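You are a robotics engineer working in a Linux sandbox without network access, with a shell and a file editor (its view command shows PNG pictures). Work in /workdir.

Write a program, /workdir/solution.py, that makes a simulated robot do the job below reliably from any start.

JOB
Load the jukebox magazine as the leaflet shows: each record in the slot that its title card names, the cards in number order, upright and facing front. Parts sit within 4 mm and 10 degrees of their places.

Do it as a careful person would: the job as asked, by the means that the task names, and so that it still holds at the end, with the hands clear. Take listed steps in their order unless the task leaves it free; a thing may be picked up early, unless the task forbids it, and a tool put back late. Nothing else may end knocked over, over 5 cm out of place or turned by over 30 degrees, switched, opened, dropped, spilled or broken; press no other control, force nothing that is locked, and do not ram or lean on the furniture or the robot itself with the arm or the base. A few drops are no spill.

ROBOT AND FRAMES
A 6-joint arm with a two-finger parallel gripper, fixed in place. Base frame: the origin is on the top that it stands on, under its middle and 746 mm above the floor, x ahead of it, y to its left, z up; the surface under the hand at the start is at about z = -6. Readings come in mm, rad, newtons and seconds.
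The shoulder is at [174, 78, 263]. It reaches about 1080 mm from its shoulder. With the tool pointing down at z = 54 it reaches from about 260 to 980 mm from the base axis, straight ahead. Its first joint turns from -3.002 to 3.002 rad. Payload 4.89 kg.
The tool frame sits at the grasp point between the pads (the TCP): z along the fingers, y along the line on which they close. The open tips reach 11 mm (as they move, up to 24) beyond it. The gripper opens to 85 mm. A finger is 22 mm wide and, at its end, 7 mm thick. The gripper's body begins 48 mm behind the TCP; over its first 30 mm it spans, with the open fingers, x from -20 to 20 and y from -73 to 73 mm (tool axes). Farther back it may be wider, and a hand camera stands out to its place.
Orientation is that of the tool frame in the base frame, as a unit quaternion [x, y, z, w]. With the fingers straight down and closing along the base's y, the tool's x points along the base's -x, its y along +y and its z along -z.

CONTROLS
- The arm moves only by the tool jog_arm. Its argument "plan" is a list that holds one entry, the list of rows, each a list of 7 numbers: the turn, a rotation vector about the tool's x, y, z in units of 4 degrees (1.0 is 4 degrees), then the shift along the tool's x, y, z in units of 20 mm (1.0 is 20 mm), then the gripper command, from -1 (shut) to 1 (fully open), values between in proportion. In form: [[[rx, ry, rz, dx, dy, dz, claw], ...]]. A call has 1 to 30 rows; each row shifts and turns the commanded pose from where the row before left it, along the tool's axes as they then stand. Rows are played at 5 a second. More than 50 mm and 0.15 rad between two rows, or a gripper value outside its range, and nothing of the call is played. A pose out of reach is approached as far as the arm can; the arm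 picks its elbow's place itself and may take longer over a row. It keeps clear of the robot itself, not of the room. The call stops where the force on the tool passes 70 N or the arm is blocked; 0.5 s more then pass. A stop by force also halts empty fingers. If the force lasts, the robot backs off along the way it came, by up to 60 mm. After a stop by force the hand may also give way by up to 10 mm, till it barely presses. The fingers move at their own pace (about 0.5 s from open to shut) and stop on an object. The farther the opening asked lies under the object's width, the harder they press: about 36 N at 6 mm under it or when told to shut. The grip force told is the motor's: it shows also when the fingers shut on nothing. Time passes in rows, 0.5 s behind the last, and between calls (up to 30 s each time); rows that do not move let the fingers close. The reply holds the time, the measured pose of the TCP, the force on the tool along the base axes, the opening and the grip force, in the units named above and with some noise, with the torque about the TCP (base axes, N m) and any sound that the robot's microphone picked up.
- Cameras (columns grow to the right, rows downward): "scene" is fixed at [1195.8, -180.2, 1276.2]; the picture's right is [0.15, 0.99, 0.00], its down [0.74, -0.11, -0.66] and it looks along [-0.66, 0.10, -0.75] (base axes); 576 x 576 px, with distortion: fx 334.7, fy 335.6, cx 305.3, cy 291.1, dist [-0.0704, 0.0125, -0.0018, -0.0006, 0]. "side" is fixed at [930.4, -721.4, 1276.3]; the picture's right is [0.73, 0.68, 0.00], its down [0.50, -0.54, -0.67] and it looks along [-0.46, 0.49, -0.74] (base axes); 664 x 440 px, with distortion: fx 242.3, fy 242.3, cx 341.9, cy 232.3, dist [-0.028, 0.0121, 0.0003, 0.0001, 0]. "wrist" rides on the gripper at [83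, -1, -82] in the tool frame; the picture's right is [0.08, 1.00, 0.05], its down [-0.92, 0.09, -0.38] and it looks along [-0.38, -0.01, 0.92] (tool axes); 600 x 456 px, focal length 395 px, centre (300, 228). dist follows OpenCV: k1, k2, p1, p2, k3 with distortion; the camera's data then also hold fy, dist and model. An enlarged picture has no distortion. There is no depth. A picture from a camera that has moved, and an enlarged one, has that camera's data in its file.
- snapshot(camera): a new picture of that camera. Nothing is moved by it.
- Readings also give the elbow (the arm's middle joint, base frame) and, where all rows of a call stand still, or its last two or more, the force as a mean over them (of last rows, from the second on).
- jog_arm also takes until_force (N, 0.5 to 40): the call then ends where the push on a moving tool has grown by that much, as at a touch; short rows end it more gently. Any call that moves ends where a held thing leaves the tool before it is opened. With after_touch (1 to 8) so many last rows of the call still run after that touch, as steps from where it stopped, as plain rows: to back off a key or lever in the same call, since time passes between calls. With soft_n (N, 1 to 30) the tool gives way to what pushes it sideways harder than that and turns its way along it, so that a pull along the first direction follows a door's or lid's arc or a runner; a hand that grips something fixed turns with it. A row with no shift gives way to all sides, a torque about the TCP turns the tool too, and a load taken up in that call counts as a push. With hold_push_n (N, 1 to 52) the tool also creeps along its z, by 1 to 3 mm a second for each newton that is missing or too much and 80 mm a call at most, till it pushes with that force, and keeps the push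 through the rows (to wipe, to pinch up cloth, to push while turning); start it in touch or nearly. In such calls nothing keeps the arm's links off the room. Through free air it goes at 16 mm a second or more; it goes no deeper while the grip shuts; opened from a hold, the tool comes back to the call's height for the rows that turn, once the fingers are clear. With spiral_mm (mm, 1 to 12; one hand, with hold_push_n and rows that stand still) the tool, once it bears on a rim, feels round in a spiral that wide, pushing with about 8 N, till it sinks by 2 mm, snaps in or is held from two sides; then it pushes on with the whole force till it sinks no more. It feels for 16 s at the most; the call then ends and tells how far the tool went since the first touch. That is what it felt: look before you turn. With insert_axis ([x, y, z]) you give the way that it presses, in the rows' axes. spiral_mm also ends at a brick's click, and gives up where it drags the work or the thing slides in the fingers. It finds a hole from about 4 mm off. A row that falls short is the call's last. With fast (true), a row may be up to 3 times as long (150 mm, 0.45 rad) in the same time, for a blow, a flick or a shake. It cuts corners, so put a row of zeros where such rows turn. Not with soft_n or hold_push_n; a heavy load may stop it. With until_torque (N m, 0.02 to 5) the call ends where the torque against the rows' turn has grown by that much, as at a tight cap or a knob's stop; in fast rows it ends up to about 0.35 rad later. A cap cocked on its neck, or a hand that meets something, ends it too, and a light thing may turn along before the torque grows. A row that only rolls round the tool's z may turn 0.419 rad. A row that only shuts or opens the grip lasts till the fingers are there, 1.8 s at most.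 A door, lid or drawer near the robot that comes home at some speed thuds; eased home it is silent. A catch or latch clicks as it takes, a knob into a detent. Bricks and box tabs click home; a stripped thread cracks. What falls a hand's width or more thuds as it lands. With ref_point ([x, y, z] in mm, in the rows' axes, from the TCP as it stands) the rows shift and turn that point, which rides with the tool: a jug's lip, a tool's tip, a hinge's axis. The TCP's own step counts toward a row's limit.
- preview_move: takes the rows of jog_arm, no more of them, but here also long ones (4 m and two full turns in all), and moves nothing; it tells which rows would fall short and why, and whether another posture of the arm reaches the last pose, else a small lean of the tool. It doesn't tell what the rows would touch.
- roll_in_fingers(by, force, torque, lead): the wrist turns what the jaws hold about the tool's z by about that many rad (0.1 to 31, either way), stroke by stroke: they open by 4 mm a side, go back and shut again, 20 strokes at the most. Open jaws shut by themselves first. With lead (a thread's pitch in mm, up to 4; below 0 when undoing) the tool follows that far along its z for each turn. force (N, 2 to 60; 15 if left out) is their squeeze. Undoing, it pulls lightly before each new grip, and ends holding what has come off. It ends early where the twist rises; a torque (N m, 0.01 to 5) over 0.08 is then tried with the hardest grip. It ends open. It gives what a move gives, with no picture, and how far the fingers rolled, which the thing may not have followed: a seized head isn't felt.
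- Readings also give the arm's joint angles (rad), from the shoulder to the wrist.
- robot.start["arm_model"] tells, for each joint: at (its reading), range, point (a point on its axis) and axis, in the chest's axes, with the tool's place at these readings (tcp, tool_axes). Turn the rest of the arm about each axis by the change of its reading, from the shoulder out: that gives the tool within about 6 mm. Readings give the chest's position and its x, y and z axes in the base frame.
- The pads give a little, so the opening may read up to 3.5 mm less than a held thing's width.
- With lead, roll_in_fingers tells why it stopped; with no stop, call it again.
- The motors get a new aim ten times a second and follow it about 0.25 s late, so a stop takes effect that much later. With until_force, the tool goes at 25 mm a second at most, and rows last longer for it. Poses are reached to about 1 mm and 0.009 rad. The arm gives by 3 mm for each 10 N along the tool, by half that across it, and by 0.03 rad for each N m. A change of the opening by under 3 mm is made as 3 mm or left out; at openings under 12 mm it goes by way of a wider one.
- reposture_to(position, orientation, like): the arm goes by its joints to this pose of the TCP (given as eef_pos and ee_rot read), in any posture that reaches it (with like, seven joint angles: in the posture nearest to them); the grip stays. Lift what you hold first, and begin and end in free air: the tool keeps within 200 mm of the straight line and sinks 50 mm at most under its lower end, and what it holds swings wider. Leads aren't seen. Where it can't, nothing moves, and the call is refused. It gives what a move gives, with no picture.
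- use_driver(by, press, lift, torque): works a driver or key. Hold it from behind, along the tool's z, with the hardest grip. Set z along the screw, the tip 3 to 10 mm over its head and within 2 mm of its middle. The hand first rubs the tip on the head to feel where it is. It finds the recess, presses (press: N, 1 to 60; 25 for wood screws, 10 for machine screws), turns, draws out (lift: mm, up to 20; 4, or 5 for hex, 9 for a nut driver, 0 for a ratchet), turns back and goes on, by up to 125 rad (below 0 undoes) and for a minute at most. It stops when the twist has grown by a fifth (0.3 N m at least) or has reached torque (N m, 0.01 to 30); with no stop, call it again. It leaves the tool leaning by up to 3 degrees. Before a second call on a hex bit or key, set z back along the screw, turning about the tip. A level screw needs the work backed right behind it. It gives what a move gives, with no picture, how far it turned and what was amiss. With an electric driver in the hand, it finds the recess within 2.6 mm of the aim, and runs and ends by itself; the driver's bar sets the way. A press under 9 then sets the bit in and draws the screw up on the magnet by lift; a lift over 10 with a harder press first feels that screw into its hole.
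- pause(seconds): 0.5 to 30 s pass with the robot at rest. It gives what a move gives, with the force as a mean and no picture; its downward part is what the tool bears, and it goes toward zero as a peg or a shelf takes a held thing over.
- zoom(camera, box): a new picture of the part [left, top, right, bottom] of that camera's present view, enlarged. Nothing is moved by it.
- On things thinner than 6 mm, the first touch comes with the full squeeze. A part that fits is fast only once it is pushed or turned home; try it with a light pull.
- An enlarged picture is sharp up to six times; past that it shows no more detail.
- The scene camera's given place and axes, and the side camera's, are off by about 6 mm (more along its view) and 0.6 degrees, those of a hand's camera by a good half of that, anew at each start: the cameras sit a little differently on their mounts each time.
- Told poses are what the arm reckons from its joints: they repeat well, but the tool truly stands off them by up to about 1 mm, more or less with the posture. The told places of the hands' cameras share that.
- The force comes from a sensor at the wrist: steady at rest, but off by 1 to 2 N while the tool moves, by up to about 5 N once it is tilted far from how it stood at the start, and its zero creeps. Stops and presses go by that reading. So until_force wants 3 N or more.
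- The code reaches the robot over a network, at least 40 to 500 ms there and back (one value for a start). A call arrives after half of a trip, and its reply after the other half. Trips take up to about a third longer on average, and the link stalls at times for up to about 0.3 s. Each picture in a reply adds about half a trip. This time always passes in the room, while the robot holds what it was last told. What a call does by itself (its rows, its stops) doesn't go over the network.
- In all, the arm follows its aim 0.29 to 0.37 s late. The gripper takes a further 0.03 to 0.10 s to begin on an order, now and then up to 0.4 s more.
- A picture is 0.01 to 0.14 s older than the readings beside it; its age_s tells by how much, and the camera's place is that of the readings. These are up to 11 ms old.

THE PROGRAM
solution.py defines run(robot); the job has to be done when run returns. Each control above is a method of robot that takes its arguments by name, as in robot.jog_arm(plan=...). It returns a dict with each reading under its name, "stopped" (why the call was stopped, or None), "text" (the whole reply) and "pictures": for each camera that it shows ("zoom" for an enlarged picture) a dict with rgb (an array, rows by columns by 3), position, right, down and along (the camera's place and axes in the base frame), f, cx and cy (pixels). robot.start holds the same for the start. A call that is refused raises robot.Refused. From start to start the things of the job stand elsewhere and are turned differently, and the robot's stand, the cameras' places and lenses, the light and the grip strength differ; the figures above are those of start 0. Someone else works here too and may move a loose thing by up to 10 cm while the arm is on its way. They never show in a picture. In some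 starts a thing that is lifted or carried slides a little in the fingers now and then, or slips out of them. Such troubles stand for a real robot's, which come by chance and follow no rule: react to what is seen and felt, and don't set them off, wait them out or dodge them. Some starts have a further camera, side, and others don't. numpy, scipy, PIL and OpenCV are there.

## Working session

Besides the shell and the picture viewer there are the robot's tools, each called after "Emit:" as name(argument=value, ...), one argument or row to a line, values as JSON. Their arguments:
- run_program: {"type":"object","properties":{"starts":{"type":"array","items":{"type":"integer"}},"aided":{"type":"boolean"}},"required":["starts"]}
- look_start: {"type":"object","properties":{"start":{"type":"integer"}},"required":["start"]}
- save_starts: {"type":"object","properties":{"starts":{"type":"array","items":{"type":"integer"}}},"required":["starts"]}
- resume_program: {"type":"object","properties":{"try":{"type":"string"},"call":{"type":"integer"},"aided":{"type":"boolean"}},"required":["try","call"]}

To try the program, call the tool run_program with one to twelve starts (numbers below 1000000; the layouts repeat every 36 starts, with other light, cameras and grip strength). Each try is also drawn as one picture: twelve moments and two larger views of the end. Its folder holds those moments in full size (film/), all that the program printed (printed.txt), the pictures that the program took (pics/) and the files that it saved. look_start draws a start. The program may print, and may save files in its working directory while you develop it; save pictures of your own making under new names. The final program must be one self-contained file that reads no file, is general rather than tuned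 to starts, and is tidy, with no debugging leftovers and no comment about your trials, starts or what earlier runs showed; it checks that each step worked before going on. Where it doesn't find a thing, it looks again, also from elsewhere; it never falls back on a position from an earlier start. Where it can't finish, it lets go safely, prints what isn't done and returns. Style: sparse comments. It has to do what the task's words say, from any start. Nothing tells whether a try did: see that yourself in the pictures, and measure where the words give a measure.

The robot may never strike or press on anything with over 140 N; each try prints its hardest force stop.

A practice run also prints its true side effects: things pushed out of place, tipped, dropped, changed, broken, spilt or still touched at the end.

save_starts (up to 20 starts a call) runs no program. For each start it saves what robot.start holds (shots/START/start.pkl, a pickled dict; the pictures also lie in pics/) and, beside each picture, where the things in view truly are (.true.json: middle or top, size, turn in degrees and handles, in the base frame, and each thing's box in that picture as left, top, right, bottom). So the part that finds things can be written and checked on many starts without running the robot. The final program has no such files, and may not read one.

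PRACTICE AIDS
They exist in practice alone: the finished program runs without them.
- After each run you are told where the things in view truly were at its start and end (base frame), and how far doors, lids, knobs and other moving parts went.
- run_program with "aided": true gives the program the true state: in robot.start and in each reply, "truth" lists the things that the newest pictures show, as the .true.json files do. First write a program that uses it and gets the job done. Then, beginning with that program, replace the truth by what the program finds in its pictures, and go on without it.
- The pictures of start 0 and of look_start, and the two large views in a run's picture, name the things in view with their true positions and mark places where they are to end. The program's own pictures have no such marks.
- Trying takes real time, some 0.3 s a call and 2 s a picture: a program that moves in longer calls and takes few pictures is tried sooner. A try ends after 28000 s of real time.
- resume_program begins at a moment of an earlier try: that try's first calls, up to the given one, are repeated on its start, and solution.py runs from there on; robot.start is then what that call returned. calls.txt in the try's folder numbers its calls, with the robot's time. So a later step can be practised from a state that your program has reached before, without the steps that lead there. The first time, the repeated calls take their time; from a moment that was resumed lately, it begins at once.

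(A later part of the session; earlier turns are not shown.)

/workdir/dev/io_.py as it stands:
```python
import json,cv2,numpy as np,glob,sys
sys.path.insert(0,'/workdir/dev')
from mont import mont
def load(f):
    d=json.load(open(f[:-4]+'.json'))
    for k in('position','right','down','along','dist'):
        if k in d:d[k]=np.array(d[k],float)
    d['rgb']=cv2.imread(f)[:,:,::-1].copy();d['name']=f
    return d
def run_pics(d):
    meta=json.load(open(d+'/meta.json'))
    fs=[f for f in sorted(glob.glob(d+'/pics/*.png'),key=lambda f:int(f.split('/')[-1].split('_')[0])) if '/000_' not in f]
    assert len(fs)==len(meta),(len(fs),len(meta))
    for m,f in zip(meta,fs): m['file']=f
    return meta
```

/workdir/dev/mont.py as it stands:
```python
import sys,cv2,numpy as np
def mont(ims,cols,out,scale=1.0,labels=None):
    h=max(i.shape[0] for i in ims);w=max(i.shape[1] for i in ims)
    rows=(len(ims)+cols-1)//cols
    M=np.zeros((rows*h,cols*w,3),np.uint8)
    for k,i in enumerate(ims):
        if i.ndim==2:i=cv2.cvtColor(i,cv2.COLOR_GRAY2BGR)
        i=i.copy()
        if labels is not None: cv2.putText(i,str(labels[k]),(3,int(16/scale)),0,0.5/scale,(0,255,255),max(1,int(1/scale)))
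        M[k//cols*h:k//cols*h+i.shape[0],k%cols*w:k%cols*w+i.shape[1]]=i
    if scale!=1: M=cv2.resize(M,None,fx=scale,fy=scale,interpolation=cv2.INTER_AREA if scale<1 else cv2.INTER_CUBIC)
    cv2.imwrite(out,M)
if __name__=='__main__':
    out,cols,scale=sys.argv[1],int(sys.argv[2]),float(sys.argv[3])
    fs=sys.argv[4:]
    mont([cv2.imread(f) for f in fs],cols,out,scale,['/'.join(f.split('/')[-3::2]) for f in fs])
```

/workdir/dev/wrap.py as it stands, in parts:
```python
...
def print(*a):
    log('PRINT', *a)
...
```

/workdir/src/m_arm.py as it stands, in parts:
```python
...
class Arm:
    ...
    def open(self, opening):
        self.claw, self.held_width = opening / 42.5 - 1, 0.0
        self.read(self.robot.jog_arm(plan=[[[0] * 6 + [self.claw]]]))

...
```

View /workdir/dev/m1.png

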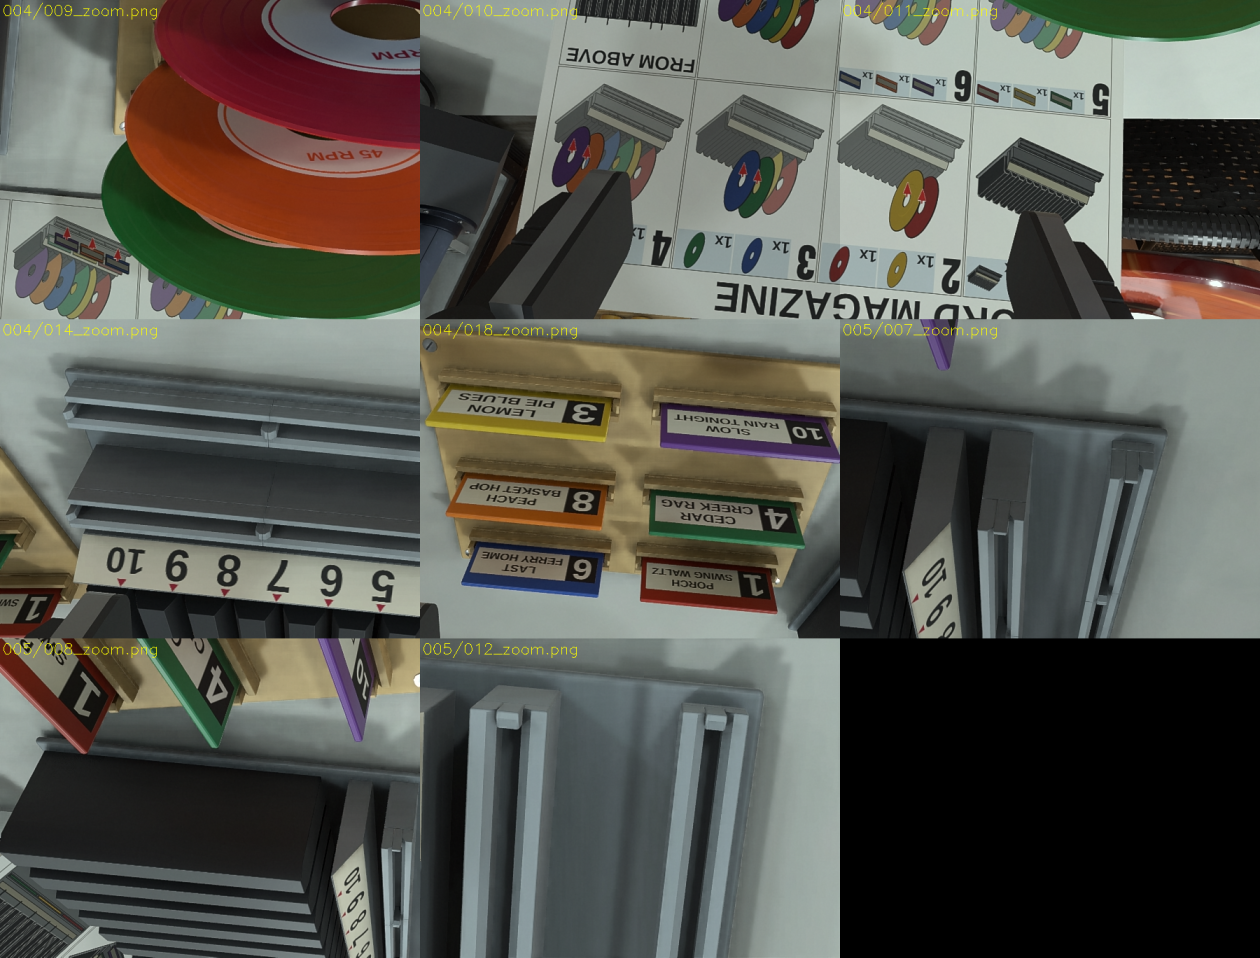

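```bash
cd /workdir && python3 - <<'E'
import sys,glob; sys.path.insert(0,'dev')
from io_ import *
fs=['runs/006_start%s/pics/008_wrist.png'%k for k in (3,8,1010)]
mont([cv2.imread(f)[::-1,::-1].copy() for f in fs],3,'dev/m1.png',0.8,[f[5:18] for f in fs])
E
cat runs/011_start8/log.txt | cut -c1-170 | sed -n 14,140p
```

```text
  75.1 found purple card 10 [-0.4  0.6  0.4] [78.7 43.6 89.8]
  85.2 found red record 1 [-1.7  0.7  1.3] [109.3  26.9  26.6]
  85.2 found yellow record 3 [-0.7  0.9  1.1] [140.  106.3  39. ]
  85.2 found green record 4 [-1.5  0.8  1.6] [38.2 73.2 35.9]
  85.2 found blue record 6 [-1.6  0.5  0.6] [ 42.3  58.9 117. ]
  85.2 found orange record 8 [-0.  -0.9  2.6] [158.9  62.1   5.4]
  85.2 found purple record 10 [-2.1  1.   0.5] [109.   73.9 109.2]
  85.2 LOAD red record
  97.9   took 2.0 inhand [-1.  -0.5 71.4] tilt 90
 105.7   refit load_record 9 [-0.  -0.2] -0.02
 119.0   lowered True [-0.   0.7 -0.4] inhand [ 0.8  0.5 71.2] tilt 90
 128.4   refit check_record 8 [0.3 0.2] 0.04
 128.4 CHECK red record False sup 0.98 [ 0.   2.5 -2.6] [-0.2  0.   0.1] true [ 1.7  0.1 -0.5] tilt 89 yaw -90
 128.4 LOAD yellow record
 140.2   took 2.0 inhand [-1.9  0.2 71.6] tilt 90
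 148.0   refit load_record 9 [-0.3 -0.1] -0.03
 161.2   lowered True [-0.3  0.   0.2] inhand [-1.8  0.5 71.8] tilt 90
 170.2   refit check_record 10 [ 0.2 -0.2] 0.05
 170.2 CHECK yellow record True sup 0.77 [-0.  -2.3  1.7] [ 0.1 -0.   0.3] true [-1.2 -0.3 -0.5] tilt 91 yaw -90
 170.2 LOAD green record
 182.1   took 2.0 inhand [-1.9 -0.4 71.4] tilt 90
 189.8   refit load_record 10 [-0.2  0.4] -0.04
 203.4   lowered True [-0.1 -0.4 -0.7] inhand [-0.9  0.1 71.5] tilt 90
 212.9   refit check_record 10 [-0.  -0.1] 0.06
 212.9 CHECK green record True sup 0.89 [ 0.   1.2 -1.2] [-0.1 -0.  -0.1] true [ 1.2 -0.2 -0.5] tilt 90 yaw -90
 212.9 LOAD blue record
 226.3   took 2.0 inhand [-1.4 -0.1 72.8] tilt 90
 234.1   refit load_record 10 [0.2 0.1] -0.07
 247.4   lowered True [-0.1 -0.1  1.1] inhand [-1.3  1.  72.5] tilt 90
 256.7   refit check_record 10 [ 0.  -0.2] 0.04
 256.7 CHECK blue record True sup 0.98 [-0.  -1.2  1.1] [0.2 0.  0.2] true [-0.7 -0.4 -0.5] tilt 91 yaw -90
 256.7 LOAD orange record
 268.6   took 2.0 inhand [-0.3 -0.4 70.3] tilt 90
 276.3   refit load_record 10 [-0.1  0.1] -0.06
 288.3   press [-0.1  1.4 32.5] [-0.8  1.4  4.2]
 293.7   press [-1.6  1.3 32.3] [-0.3  1.2  3.8]
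 299.2   press [-0.5  2.4 32.2] [-0.6  1.3  4.2]
 302.3   lowered True [-1.5  2.  31.8] inhand [ 12.4  -0.1 101.3] tilt 90
 311.7   refit check_record 10 [-0.1 -0.5] 0.07
 311.7 CHECK orange record True sup 1.00 [-0.  -0.  -0.2] [-0.   0.   0.1] true [-0.4 -0.1 -0.5] tilt 90 yaw -90
 311.7 LOAD purple record
 324.0   took 2.0 inhand [-2.1 -0.  72.8] tilt 90
 331.7   refit load_record 10 [-0.   0.6] -0.04
 344.3   lowered True [-0.1  0.5  8.2] inhand [-0.8  0.7 78.9] tilt 90
 353.6   refit check_record 10 [ 0.1 -0.2] 0.03
 353.6 CHECK purple record True sup 0.98 [ 0.   1.8 -1.7] [-0.1  0.   0. ] true [ 1.2 -0.7 -0.5] tilt 90 yaw -90
 353.6 LOAD red card
 365.4   took 2.6 inhand [-4.2  0.1 24.5] tilt 0
 372.9   refit load_card 9 [-0.4  0.9] 0.06
 378.9   refit load_card 5 [-0.4  0.3] 0.00
 378.9   held [-0.6  0.7] inhand [-3.9  0.9 24.9] tilt 0 want [-3.7 -0.  25.6]
 388.2   press [-1.1 -0.6  9.6] [ 1.9 -3.   3. ]
 393.6   press [ 0.5 -0.5  9.7] [ 1.2 -4.5  2.8]
 399.4   press [ 0.3 -1.4  7.6] [-0.3 -0.8 -0.9]
 404.8   press [ 0.4 -3.2  7.8] [-2.6 -1.2 -0.1]
 410.9   press [-0.3 -2.   3. ] [ 0.3  0.2 -0.9]
 410.9   lowered False [-0.3 -2.   3. ] inhand [-3.7 -0.  24.8] tilt 0
 410.9 PRINT not seated
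 421.1   refit check_card 8 [ 0.8 -1.1] -0.01
 421.1 CHECK red card True sup 0.86 [-0.3 -0.9 -0. ] [ 2.7 -0.1 -0.1] true [ 0.1 -1.6 -0.3] tilt 3 yaw -0
 421.1 LOAD yellow card
 433.1   took 2.6 inhand [10.3  0.6 25.5] tilt 0
 439.7   refit load_card 9 [-0.3  0.3] 0.04
 445.3   refit load_card 6 [-0.4  0.6] -0.01
 445.3   held [-0.4 -0.7] inhand [10.5 -0.1 25.3] tilt 0 want [11.1  0.  25.6]
 452.6   lowered True [ 0.1 -0.2  0.6] inhand [10.9  0.3 25.4] tilt 0
 463.2   refit check_card 10 [ 0.7 -1.1] -0.03
 463.2 CHECK yellow card True sup 0.96 [-0.2  0.9 -0. ] [-3.2 -0.3 -0.3] true [ 0.6  0.4 -0.3] tilt 3 yaw -0
 463.2 LOAD green card
 475.1   took 2.6 inhand [ 3.3  0.5 25.3] tilt 0
 478.3 STOP load_card/move/travel stopped in row 5: the held thing left the tool; the commanded pose is now the measured one
 478.3 PRINT green card it slipped out of the fingers
 478.3   hand at [248.2 -33.8  60.7]
 491.6 LOST green card at [243.9  39.7 -44.4] home[-10.6 -10.7 -10.3] tilt 117 yaw 12
 491.6 LOAD blue card
 498.3 PRINT blue card the arm did not get there (out of reach)
 498.3   hand at [351.  122.3  80.2]
 511.1 LOST blue card at [346.5 121.6 -33.7] home[-1.1  0.5  0.8] tilt 0 yaw 8
 511.1 LOAD orange card
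 523.3   took 2.6 inhand [11.2  0.5 24.5] tilt 0
 530.4   refit load_card 9 [-0.6  0.9] 0.04
 536.0   refit load_card 7 [-0.2  0.5] -0.01
 536.0   held [ 0.4 -0.7] inhand [11.9  0.  24.2] tilt 0 want [11.1  0.  25.6]
 544.7   lowered True [ 0.3 -0.2 -0.3] inhand [11.1  0.3 24.3] tilt 0
 555.3   refit check_card 10 [ 0.7 -1.1] -0.03
 555.3 CHECK orange card True sup 0.95 [ 0.   0.7 -0. ] [-3.1 -0.4 -0.2] true [ 0.1  0.8 -0. ] tilt 3 yaw -0
 555.3 LOAD purple card
 567.6   took 2.6 inhand [ 2.9  0.1 25.4] tilt 0
 573.9   refit load_card 9 [-0.3  1. ] 0.02
 579.5   refit load_card 5 [-0.3  0.1] 0.00
 579.5   held [-1.6 -0.9] inhand [ 2.8 -0.7 25.7] tilt 0 want [ 3.7  0.  25.6]
 587.9   lowered True [-0.6 -0.3  0.3] inhand [ 2.5  0.3 24.9] tilt 0
 598.4   refit check_card 10 [ 0.8 -0.9] -0.04
 598.4 CHECK purple card True sup 1.00 [ 0.2  1.2 -0. ] [-5.6 -0.3 -0.2] true [ 1.1  0.8 -0. ] tilt 5 yaw -0
 598.4 FINAL red record False true [ 3.  -0.6 -0.5] tilt 88 yaw -90
 598.4 FINAL yellow record True true [-2.2 -0.4 -0.5] tilt 92 yaw -90
 598.4 FINAL green record True true [ 1.2 -0.2 -0.5] tilt 90 yaw -90
 598.4 FINAL blue record True true [ 0.4 -0.2 -0.5] tilt 90 yaw -90
 598.4 FINAL orange record True true [-0.3 -0.1 -0.5] tilt 90 yaw -90
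 598.4 FINAL purple record True true [ 1.2 -0.7 -0.5] tilt 90 yaw -90
 598.4 FINAL red card True true [ 0.9 -0.4 -0.3] tilt 1 yaw -0
 598.4 FINAL yellow card True true [ 0.8 -0.6 -0.3] tilt 1 yaw -0
 598.4 FINAL green card False true [155.9  65.7 -36.8] tilt 117 yaw 12
 598.4 FINAL blue card False true [434.4 187.7  -2.2] tilt 0 yaw 8
 598.4 FINAL orange card True true [ 0.1  0.8 -0. ] tilt 2 yaw -0
 598.4 FINAL purple card True true [ 1.1  0.8 -0. ] tilt 5 yaw -0
```

View /workdir/dev/m1.png

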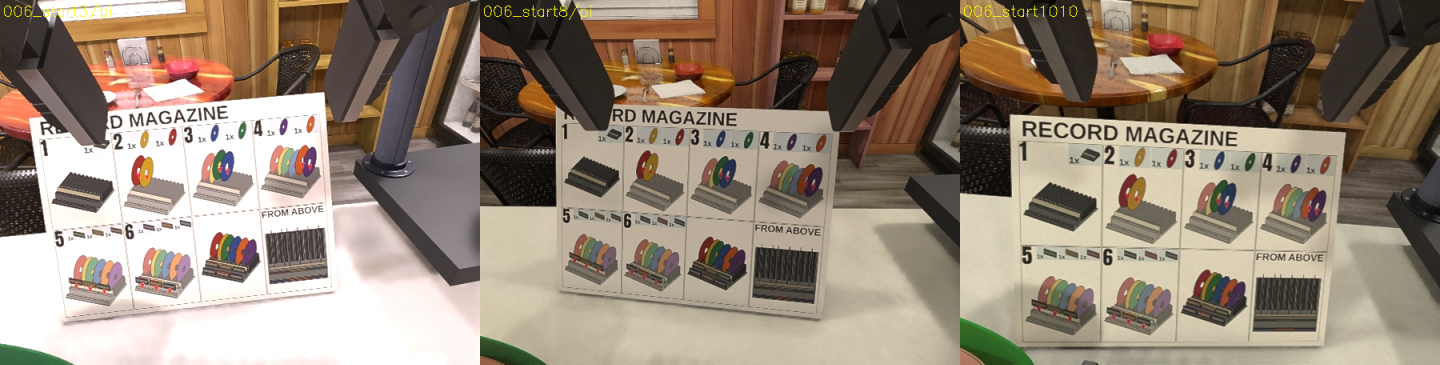

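```bash
cd /workdir && for d in 009_start18 009_start2 009_start8 010_start18 010_start2; do echo == $d; ls runs/$d | tr '\n' ' '; echo; grep -i "card" runs/$d/printed.txt | cut -c1-150 | head -14; done; sed -n 1,12p runs/010_start2/log.txt | cut -c1-150
```

```text
== 009_start18
calls.txt film film.png log.txt meta.json pics printed.txt solution.py 
== 009_start2
calls.txt film film.png log.txt meta.json pics printed.txt solution.py 
== 009_start8
calls.txt film film.png meta.json pics printed.txt solution.py 
== 010_start18
calls.txt film film.png log.txt pics printed.txt solution.py 
== 010_start2
calls.txt film film.png log.txt pics printed.txt solution.py 
red title card 22 23.2 41.0 -0,22,0 -1,22,0 -0,21,0 -0,22,0 -0,21,0 -0,22,0 -1,22,0 -0,22,0 -0,22,0 -1,21,0 -1,21,0 -0,22,0
yellow title card 22 47.0 40.7 0,22,0 -0,23,0 0,22,0 -0,22,0 -0,22,0 -0,22,0 -0,22,0 -0,23,0 -0,22,0 0,23,0 0,22,0 1,22,0
   NOTE 69.4 ['stopped in row 4: the held thing left the tool; the commanded pose is now the measured one']
   SHORT [ 0.1 -0.3 -0.7] [ 0. -0.  0.]
green title card 22 69.4 35.8 -0,22,0 -0,22,0 0,23,0 0,23,0 1,22,0 1,22,0 -0,42,10 -0,42,10 0,42,10 -0,42,10 -11,79,46
blue title card 22 89.4 40.9 -0,23,0 -0,23,0 -0,23,0 0,23,0 -0,22,0 -0,23,0 -0,22,0 -0,23,0 0,22,0 1,22,0 0,22,0 -0,23,0
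orange title card 22 112.3 40.6 -0,22,0 -0,22,0 -1,22,0 -1,22,0 -1,22,0 -1,23,0 -0,22,0 -0,22,0 -1,23,0 -1,22,0 -0,22,0 -1,22,0
purple title card 22 134.9 40.5 -0,23,1 -1,22,0 -1,22,0 -0,22,0 -0,22,0 -1,22,0 -0,22,0 -0,22,0 -1,22,0 -0,22,0 -0,23,0 -0,22,0
red title card 16 157.5 40.6 -0,29,1 0,29,0 -0,29,0 -0,28,0 0,28,0 -0,29,0 0,28,0 0,29,0 0,29,0 -0,29,0 1,28,0 -0,28,0
yellow title card 16 180.0 40.4 1,29,0 0,28,0 0,28,0 0,28,0 1,28,0 0,28,0 1,28,0 1,28,0 1,28,0 0,29,0 0,28,0 0,28,0
blue title card 16 203.6 41.2 0,29,1 0,29,0 -0,28,0 -1,28,0 0,28,0 0,28,0 -1,28,0 0,28,0 -1,28,0 -0,28,0 0,28,0 -0,29,0
orange title card 16 227.0 40.8 0,28,1 0,28,0 -0,28,0 -0,28,0 0,28,0 -0,27,0 0,28,0 -0,28,0 0,28,0 0,28,0 -0,28,0 -0,28,0
```

```bash
cd /workdir && cat runs/010_start2/log.txt runs/010_start18/log.txt | cut -c1-170 | sed -n 13,60p; grep -n -i "card" runs/009_start18/log.txt runs/009_start2/log.txt | cut -c1-200 | head -50
```

```text
red title card 22 250.4 40.7 -0,23,0 -0,23,0 -0,23,0 -0,23,0 -1,23,0 -0,23,0 -0,23,0 -0,23,0 -0,23,0 -0,23,0 -1,23,0 -0,23,0
yellow title card 22 273.5 40.7 -0,22,0 1,22,0 -0,22,0 -0,22,0 0,22,0 0,22,0 0,22,0 0,22,0 0,22,0 0,23,0 -0,23,0 -0,22,0
blue title card 22 296.7 40.8 1,23,0 1,23,0 1,22,0 1,23,1 1,22,0 1,22,0 1,22,0 2,23,0 1,23,0 2,23,0 1,22,0 2,23,0
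orange title card 22 319.7 40.4 0,22,0 -0,22,0 -0,22,0 -0,22,0 0,21,0 -0,21,0 0,22,0 -0,22,0 0,22,0 -1,22,0 0,22,0 -1,22,0
red title card 22 23.6 66.7 0,20,0 -0,20,0 0,21,0 -0,20,0 0,21,0 -0,20,0 -0,21,0 -0,20,0 0,20,0 0,20,0 -0,21,0 -0,20,0
   NOTE 40.0 ['stopped in row 2: the held thing left the tool; the commanded pose is now the measured one']
   SHORT [ 0.4 -0.5 -1. ] [ 0. -0. -0.]
yellow title card 22 40.0 57.2 0,20,0 -0,20,0 0,20,0 -1,20,0 -0,20,0 -0,72,99
   NOTE 59.7 ['stopped in row 3: the held thing left the tool; the commanded pose is now the measured one']
   SHORT [-0.1 -0.2  0. ] [-0. -0. -0.]
green title card 22 59.7 57.5 -0,20,0 -0,20,0 0,21,0 -0,21,0 -0,20,0 -1,21,0 -0,21,0 0,21,0 0,20,0 -0,20,0 -3,60,129
blue title card 22 81.0 66.8 0,20,0 -0,20,0 0,20,0 -0,20,0 -0,20,0 -0,20,0 -1,20,0 -0,20,0 -0,20,0 0,20,0 -1,20,0 0,20,0
orange title card 22 106.2 67.3 0,21,0 0,20,0 0,20,0 -0,21,0 0,21,1 1,21,0 1,20,0 0,21,0 -0,21,0 1,21,0 1,20,0 1,21,0
purple title card 22 131.4 66.5 0,21,0 -0,21,0 -0,29,0 -0,30,0 0,29,0 -0,29,0 -0,30,0 -0,29,0 -0,29,0 -0,29,0 0,30,0 0,29,0
red title card 16 156.1 67.2 -1,26,0 -0,26,0 0,26,0 0,26,0 -0,26,0 -1,26,0 -0,27,0 0,26,0 -0,26,0 0,26,0 -0,26,0 0,26,0
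blue title card 16 181.0 66.4 -0,27,0 -0,27,0 -0,27,0 -1,27,0 -1,26,0 -0,26,0 -1,27,0 -1,26,0 -0,26,0 -1,26,0 -1,26,0 -0,27,0
orange title card 16 205.5 67.1 0,26,0 0,26,0 0,27,0 0,26,0 0,26,0 1,26,0 0,26,0 0,27,0 -0,26,0 0,26,0 -0,27,0 1,26,0
purple title card 16 230.1 67.7 -0,27,0 -0,26,0 0,27,0 0,27,0 -0,26,0 1,26,0 -0,27,0 -0,27,0 -0,27,0 0,26,0 -0,27,0 0,26,0
red title card 22 254.9 66.6 -1,21,0 -1,21,0 -0,21,0 -0,21,0 -1,21,0 -1,21,0 -0,20,0 -0,21,0 -0,21,0 -1,21,0 -1,21,0 -1,21,0
blue title card 22 279.8 67.1 -1,20,0 0,21,0 -1,20,0 -1,20,0 -0,21,0 -0,20,0 -0,21,0 -0,20,0 -0,20,0 -1,20,0 -1,21,0 -0,21,0
orange title card 22 304.2 67.5 -1,21,0 -1,21,0 -1,21,0 -1,20,0 -1,21,0 -0,21,0 -1,21,0 -1,21,0 -1,21,0 -1,21,0 -1,21,0 -1,21,0
purple title card 22 328.8 67.3 -0,21,0 -0,20,0 -0,21,0 -0,20,0 0,21,0 -1,20,0 1,21,0 0,20,0 -0,21,0 0,20,0 0,20,0 0,21,0
runs/009_start18/log.txt:1:{'stopped': None, 'text': 'would fall short: row 1 (row 1: joint 3 at its end (1 is at the shoulder); short by 311.0 mm and 0.0 rad; no clear posture reaches the last pose f
runs/009_start18/log.txt:56:red title card
runs/009_start18/log.txt:62:   LOST {'name': 'red title card', 'centre': [400.0, 78.0, 18.0], 'size': [78.0, 3.0, 37.0], 'yaw': 140.0, 'tilt': 0, 'foot_top_z': [0.0, 37.0]}
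runs/009_start18/log.txt:63:{'name': 'red title card', 'centre': [400.0, 78.0, 18.0], 'size': [78.0, 3.0, 37.0], 'yaw': 140.0, 'tilt': 0, 'foot_top_z': [0.0, 37.0]}
runs/009_start18/log.txt:64:yellow title card
runs/009_start18/log.txt:75:green title card
runs/009_start18/log.txt:84:blue title card
runs/009_start18/log.txt:90:   LOST {'name': 'blue title card', 'centre': [520.0, 71.0, 90.0], 'size': [78.0, 3.0, 37.0], 'yaw': -111.0, 'tilt': 70, 'foot_top_z': [51.0, 129.0]}
runs/009_start18/log.txt:91:{'name': 'blue title card', 'centre': [519.0, 114.0, 20.0], 'size': [78.0, 3.0, 37.0], 'yaw': -99.0, 'tilt': 70, 'foot_top_z': [8.0, 32.0]}
runs/009_start18/log.txt:92:orange title card
runs/009_start18/log.txt:103:purple title card
runs/009_start18/log.txt:109:   LOST {'name': 'purple title card', 'centre': [468.0, 160.0, 18.0], 'size': [78.0, 3.0, 37.0], 'yaw': 140.0, 'tilt': 5, 'foot_top_z': [0.0, 37.0]}
runs/009_start18/log.txt:110:{'name': 'purple title card', 'centre': [468.0, 160.0, 18.0], 'size': [78.0, 3.0, 37.0], 'yaw': 140.0, 'tilt': 5, 'foot_top_z': [0.0, 37.0]}
runs/009_start18/log.txt:111:red record [-108.3   86.2   39.7] 90; red title card [198.8 170.  -33.9] 0; yellow record [-60.2  86.   40.7] 90; yellow title card [ -0.3 -25.7  -8.3] 0; green record [-3
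runs/009_start2/log.txt:1:{'stopped': None, 'text': 'would fall short: row 1 (row 1: joint 3 at its end (1 is at the shoulder); short by 279.0 mm and 0.0 rad; no clear posture reaches the last pose fr
runs/009_start2/log.txt:50:red title card
runs/009_start2/log.txt:61:yellow title card
runs/009_start2/log.txt:67:   LOST {'name': 'yellow title card', 'centre': [506.0, -338.0, 47.0], 'size': [86.0, 3.0, 41.0], 'yaw': 91.0, 'tilt': 73, 'foot_top_z': [16.0, 77.0]}
runs/009_start2/log.txt:68:{'name': 'yellow title card', 'centre': [532.0, -367.0, 41.0], 'size': [86.0, 3.0, 41.0], 'yaw': 160.0, 'tilt': 116, 'foot_top_z': [-5.0, 88.0]}
runs/009_start2/log.txt:69:green title card
runs/009_start2/log.txt:80:blue title card
runs/009_start2/log.txt:91:orange title card
runs/009_start2/log.txt:97:   LOST {'name': 'orange title card', 'centre': [439.0, -560.0, 36.0], 'size': [86.0, 3.0, 41.0], 'yaw': 85.0, 'tilt': 3, 'foot_top_z': [15.0, 57.0]}
runs/009_start2/log.txt:98:{'name': 'orange title card', 'centre': [436.0, -594.0, 59.0], 'size': [86.0, 3.0, 41.0], 'yaw': 59.0, 'tilt': 72, 'foot_top_z': [20.0, 98.0]}
runs/009_start2/log.txt:99:purple title card
runs/009_start2/log.txt:110:red record [-108.4   84.9   39.9] 90; red title card [-86.3 -26.5  -8.4] 0; yellow record [-59.8  85.3  39.9] 90; yellow title card [ 176.4 -185.1  -59.4] 90; green record 
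```

```bash
cd /workdir && cat dev/expC.py; cut -c1-400 runs/014_start44/log.txt | head -12; head -c 700 runs/009_start2/log.txt; python3 - <<'E'
import sys,glob; sys.path.insert(0,'dev')
from io_ import *
fs=sorted(glob.glob('runs/005_start0/pics/0[345]*zoom.png'))
mont([cv2.imread(f) for f in fs],4,'dev/m1.png',0.6,[f[5:8]+f[-13:] for f in fs])
import pickle
s=pickle.load(open('shots/8/start.pkl','rb'));print(s['arm_model'])
E
```

```text
def _run(robot):
    j = Job(robot); a = j.arm; D = np.radians
    j.rise(420)
    def go(p, h, t):
        r = a.travel(Frame(p, tool_axes(D(h), D(t)))); log(r, a.pose.origin, np.degrees(a.pose.yaw), robot.pause(seconds=0.5)['joint angles'])
    go([500, 200, 420], 87, 0)
    go([212.5, 390.6, 288.6], 87, 3)
    go([130, 310, 300], 132, -3)
    go([303, 245, 200], 176, -9)
    go([320, 300, 200], 176, -9)
    for t in (0, -9, -18, -27):
        go([205, 200, 200], 176, t)
        go([205, 200, 75], 176, t)
        go([205, 200, 200], 176, t)
   7.0 True [499.7 200.4 419.5] 87.08332463063137 [0.147, -0.063, 0.0, 1.698, 1.634, 1.573, 1.766]
  11.3 True [211.6 390.4 288.2] 87.08318049253423 [0.892, -0.124, 0.0, 2.087, 1.922, 1.602, 2.513]
  13.1 NOTE out of reach, approached as far as the arm can: row 4 (row 4: the arm would meet the robot's body; short by 14.0 mm and 0.105 rad)
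  14.4 False [175.4 353.9 293.3] 106.83319091218381 [0.888, -0.286, 0.0, 2.208, 1.92, 1.573, 2.164]
  15.6 NOTE out of reach, approached as far as the arm can: row 1 (row 1: the arm would meet the robot's body; short by 14.0 mm and 0.087 rad)
  17.0 False [177.4 352.5 292. ] 108.39182433935385 [0.881, -0.286, 0.0, 2.213, 1.925, 1.573, 2.131]
  21.3 True [320.5 300.  199.4] 175.87063467933825 [0.461, -0.031, 0.0, 2.248, 2.082, 1.491, 0.527]
  24.4 True [205.  200.4 198.5] 175.75714231763496 [0.37, -0.618, 0.0, 2.634, 2.018, 1.569, 0.443]
  25.8 NOTE out of reach, approached as far as the arm can: row 2 (row 2: the arm would meet the robot's body; short by 14.0 mm and 0.0 rad)
  27.1 False [205.2 200.2 131. ] 175.75781144766262 [0.368, -0.401, 0.0, 2.773, 2.374, 1.569, 0.442]
  29.9 True [204.1 199.8 199.7] 176.33043622168572 [0.367, -0.627, 0.0, 2.634, 2.009, 1.567, 0.433]
  32.6 True [204.5 200.  199.6] 176.31537426903037 [0.305, -0.534, 0.0, 2.569, 1.89, 1.517, 0.367]
{'stopped': None, 'text': 'would fall short: row 1 (row 1: joint 3 at its end (1 is at the shoulder); short by 279.0 mm and 0.0 rad; no clear posture reaches the last pose from here)', 'would fall short': 'row 1 (row 1: joint 3 at its end (1 is at the shoulder); short by 279.0 mm and 0.0 rad; no clear posture reaches the last pose from here)', 'truth': [{'name': 'red record', 'centre': [287.0, -821.0, 103.0], 'size': [187.0, 187.0, 2.0], 'yaw': 90.0, 'tilt': 90, 'foot_top_z': [10.0, 197.0]}, {'name': 'red title card', 'centre': [294.0, -332.0, 23.0], 'size': [86.0, 3.0, 41.0], 'yaw': 90.0, 'tilt': 0, 'foot_top_z': [3.0, 44.0]}, {'name': 'yellow record', 'centre': [416.0, -855.0, 103.0], 'siz{'at': [-0.79447, -0.2693, 0.0, 2.02982, 1.75964, 1.57167, -0.79465], 'range': [[-2.96706, 2.96706], [-1.65806, 1.95477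], [0.0, 0.0], [0.03491, 2.86234], [-1.15192, 4.76475], [-2.96706, 2.96706], [-3.05433, 3.05433]], 'point': [[60.0, 0.0, 0.0], [158.5, 96.7, 0.0], [158.5, 96.7, 0.0], [-14.3, 85.6, 409.7], [255.5, -189.0, 335.8], [346.1, -100.1, 335.8], [416.0, -171.4, 235.7]], 'axis': [[0.0, 0.0, 1.0], [0.7134, 0.7007, 0.0], [0.0, 0.0, 0.0], [0.7134, 0.7007, 0.0], [-0.7134, -0.7007, 0.0], [-0.7007, 0.7134, 0.0009], [-0.0013, 0.0001, -1.0]], 'slides': [False, False, False, False, False, False, False], 'tcp': [415.9, -171.4, 93.7], 'tool_axes': [[-1.0, -0.0003, 0.0013], [-0.0003, 1.0, 0.0001], [-0.0013, 0.0001, -1.0]]}
```

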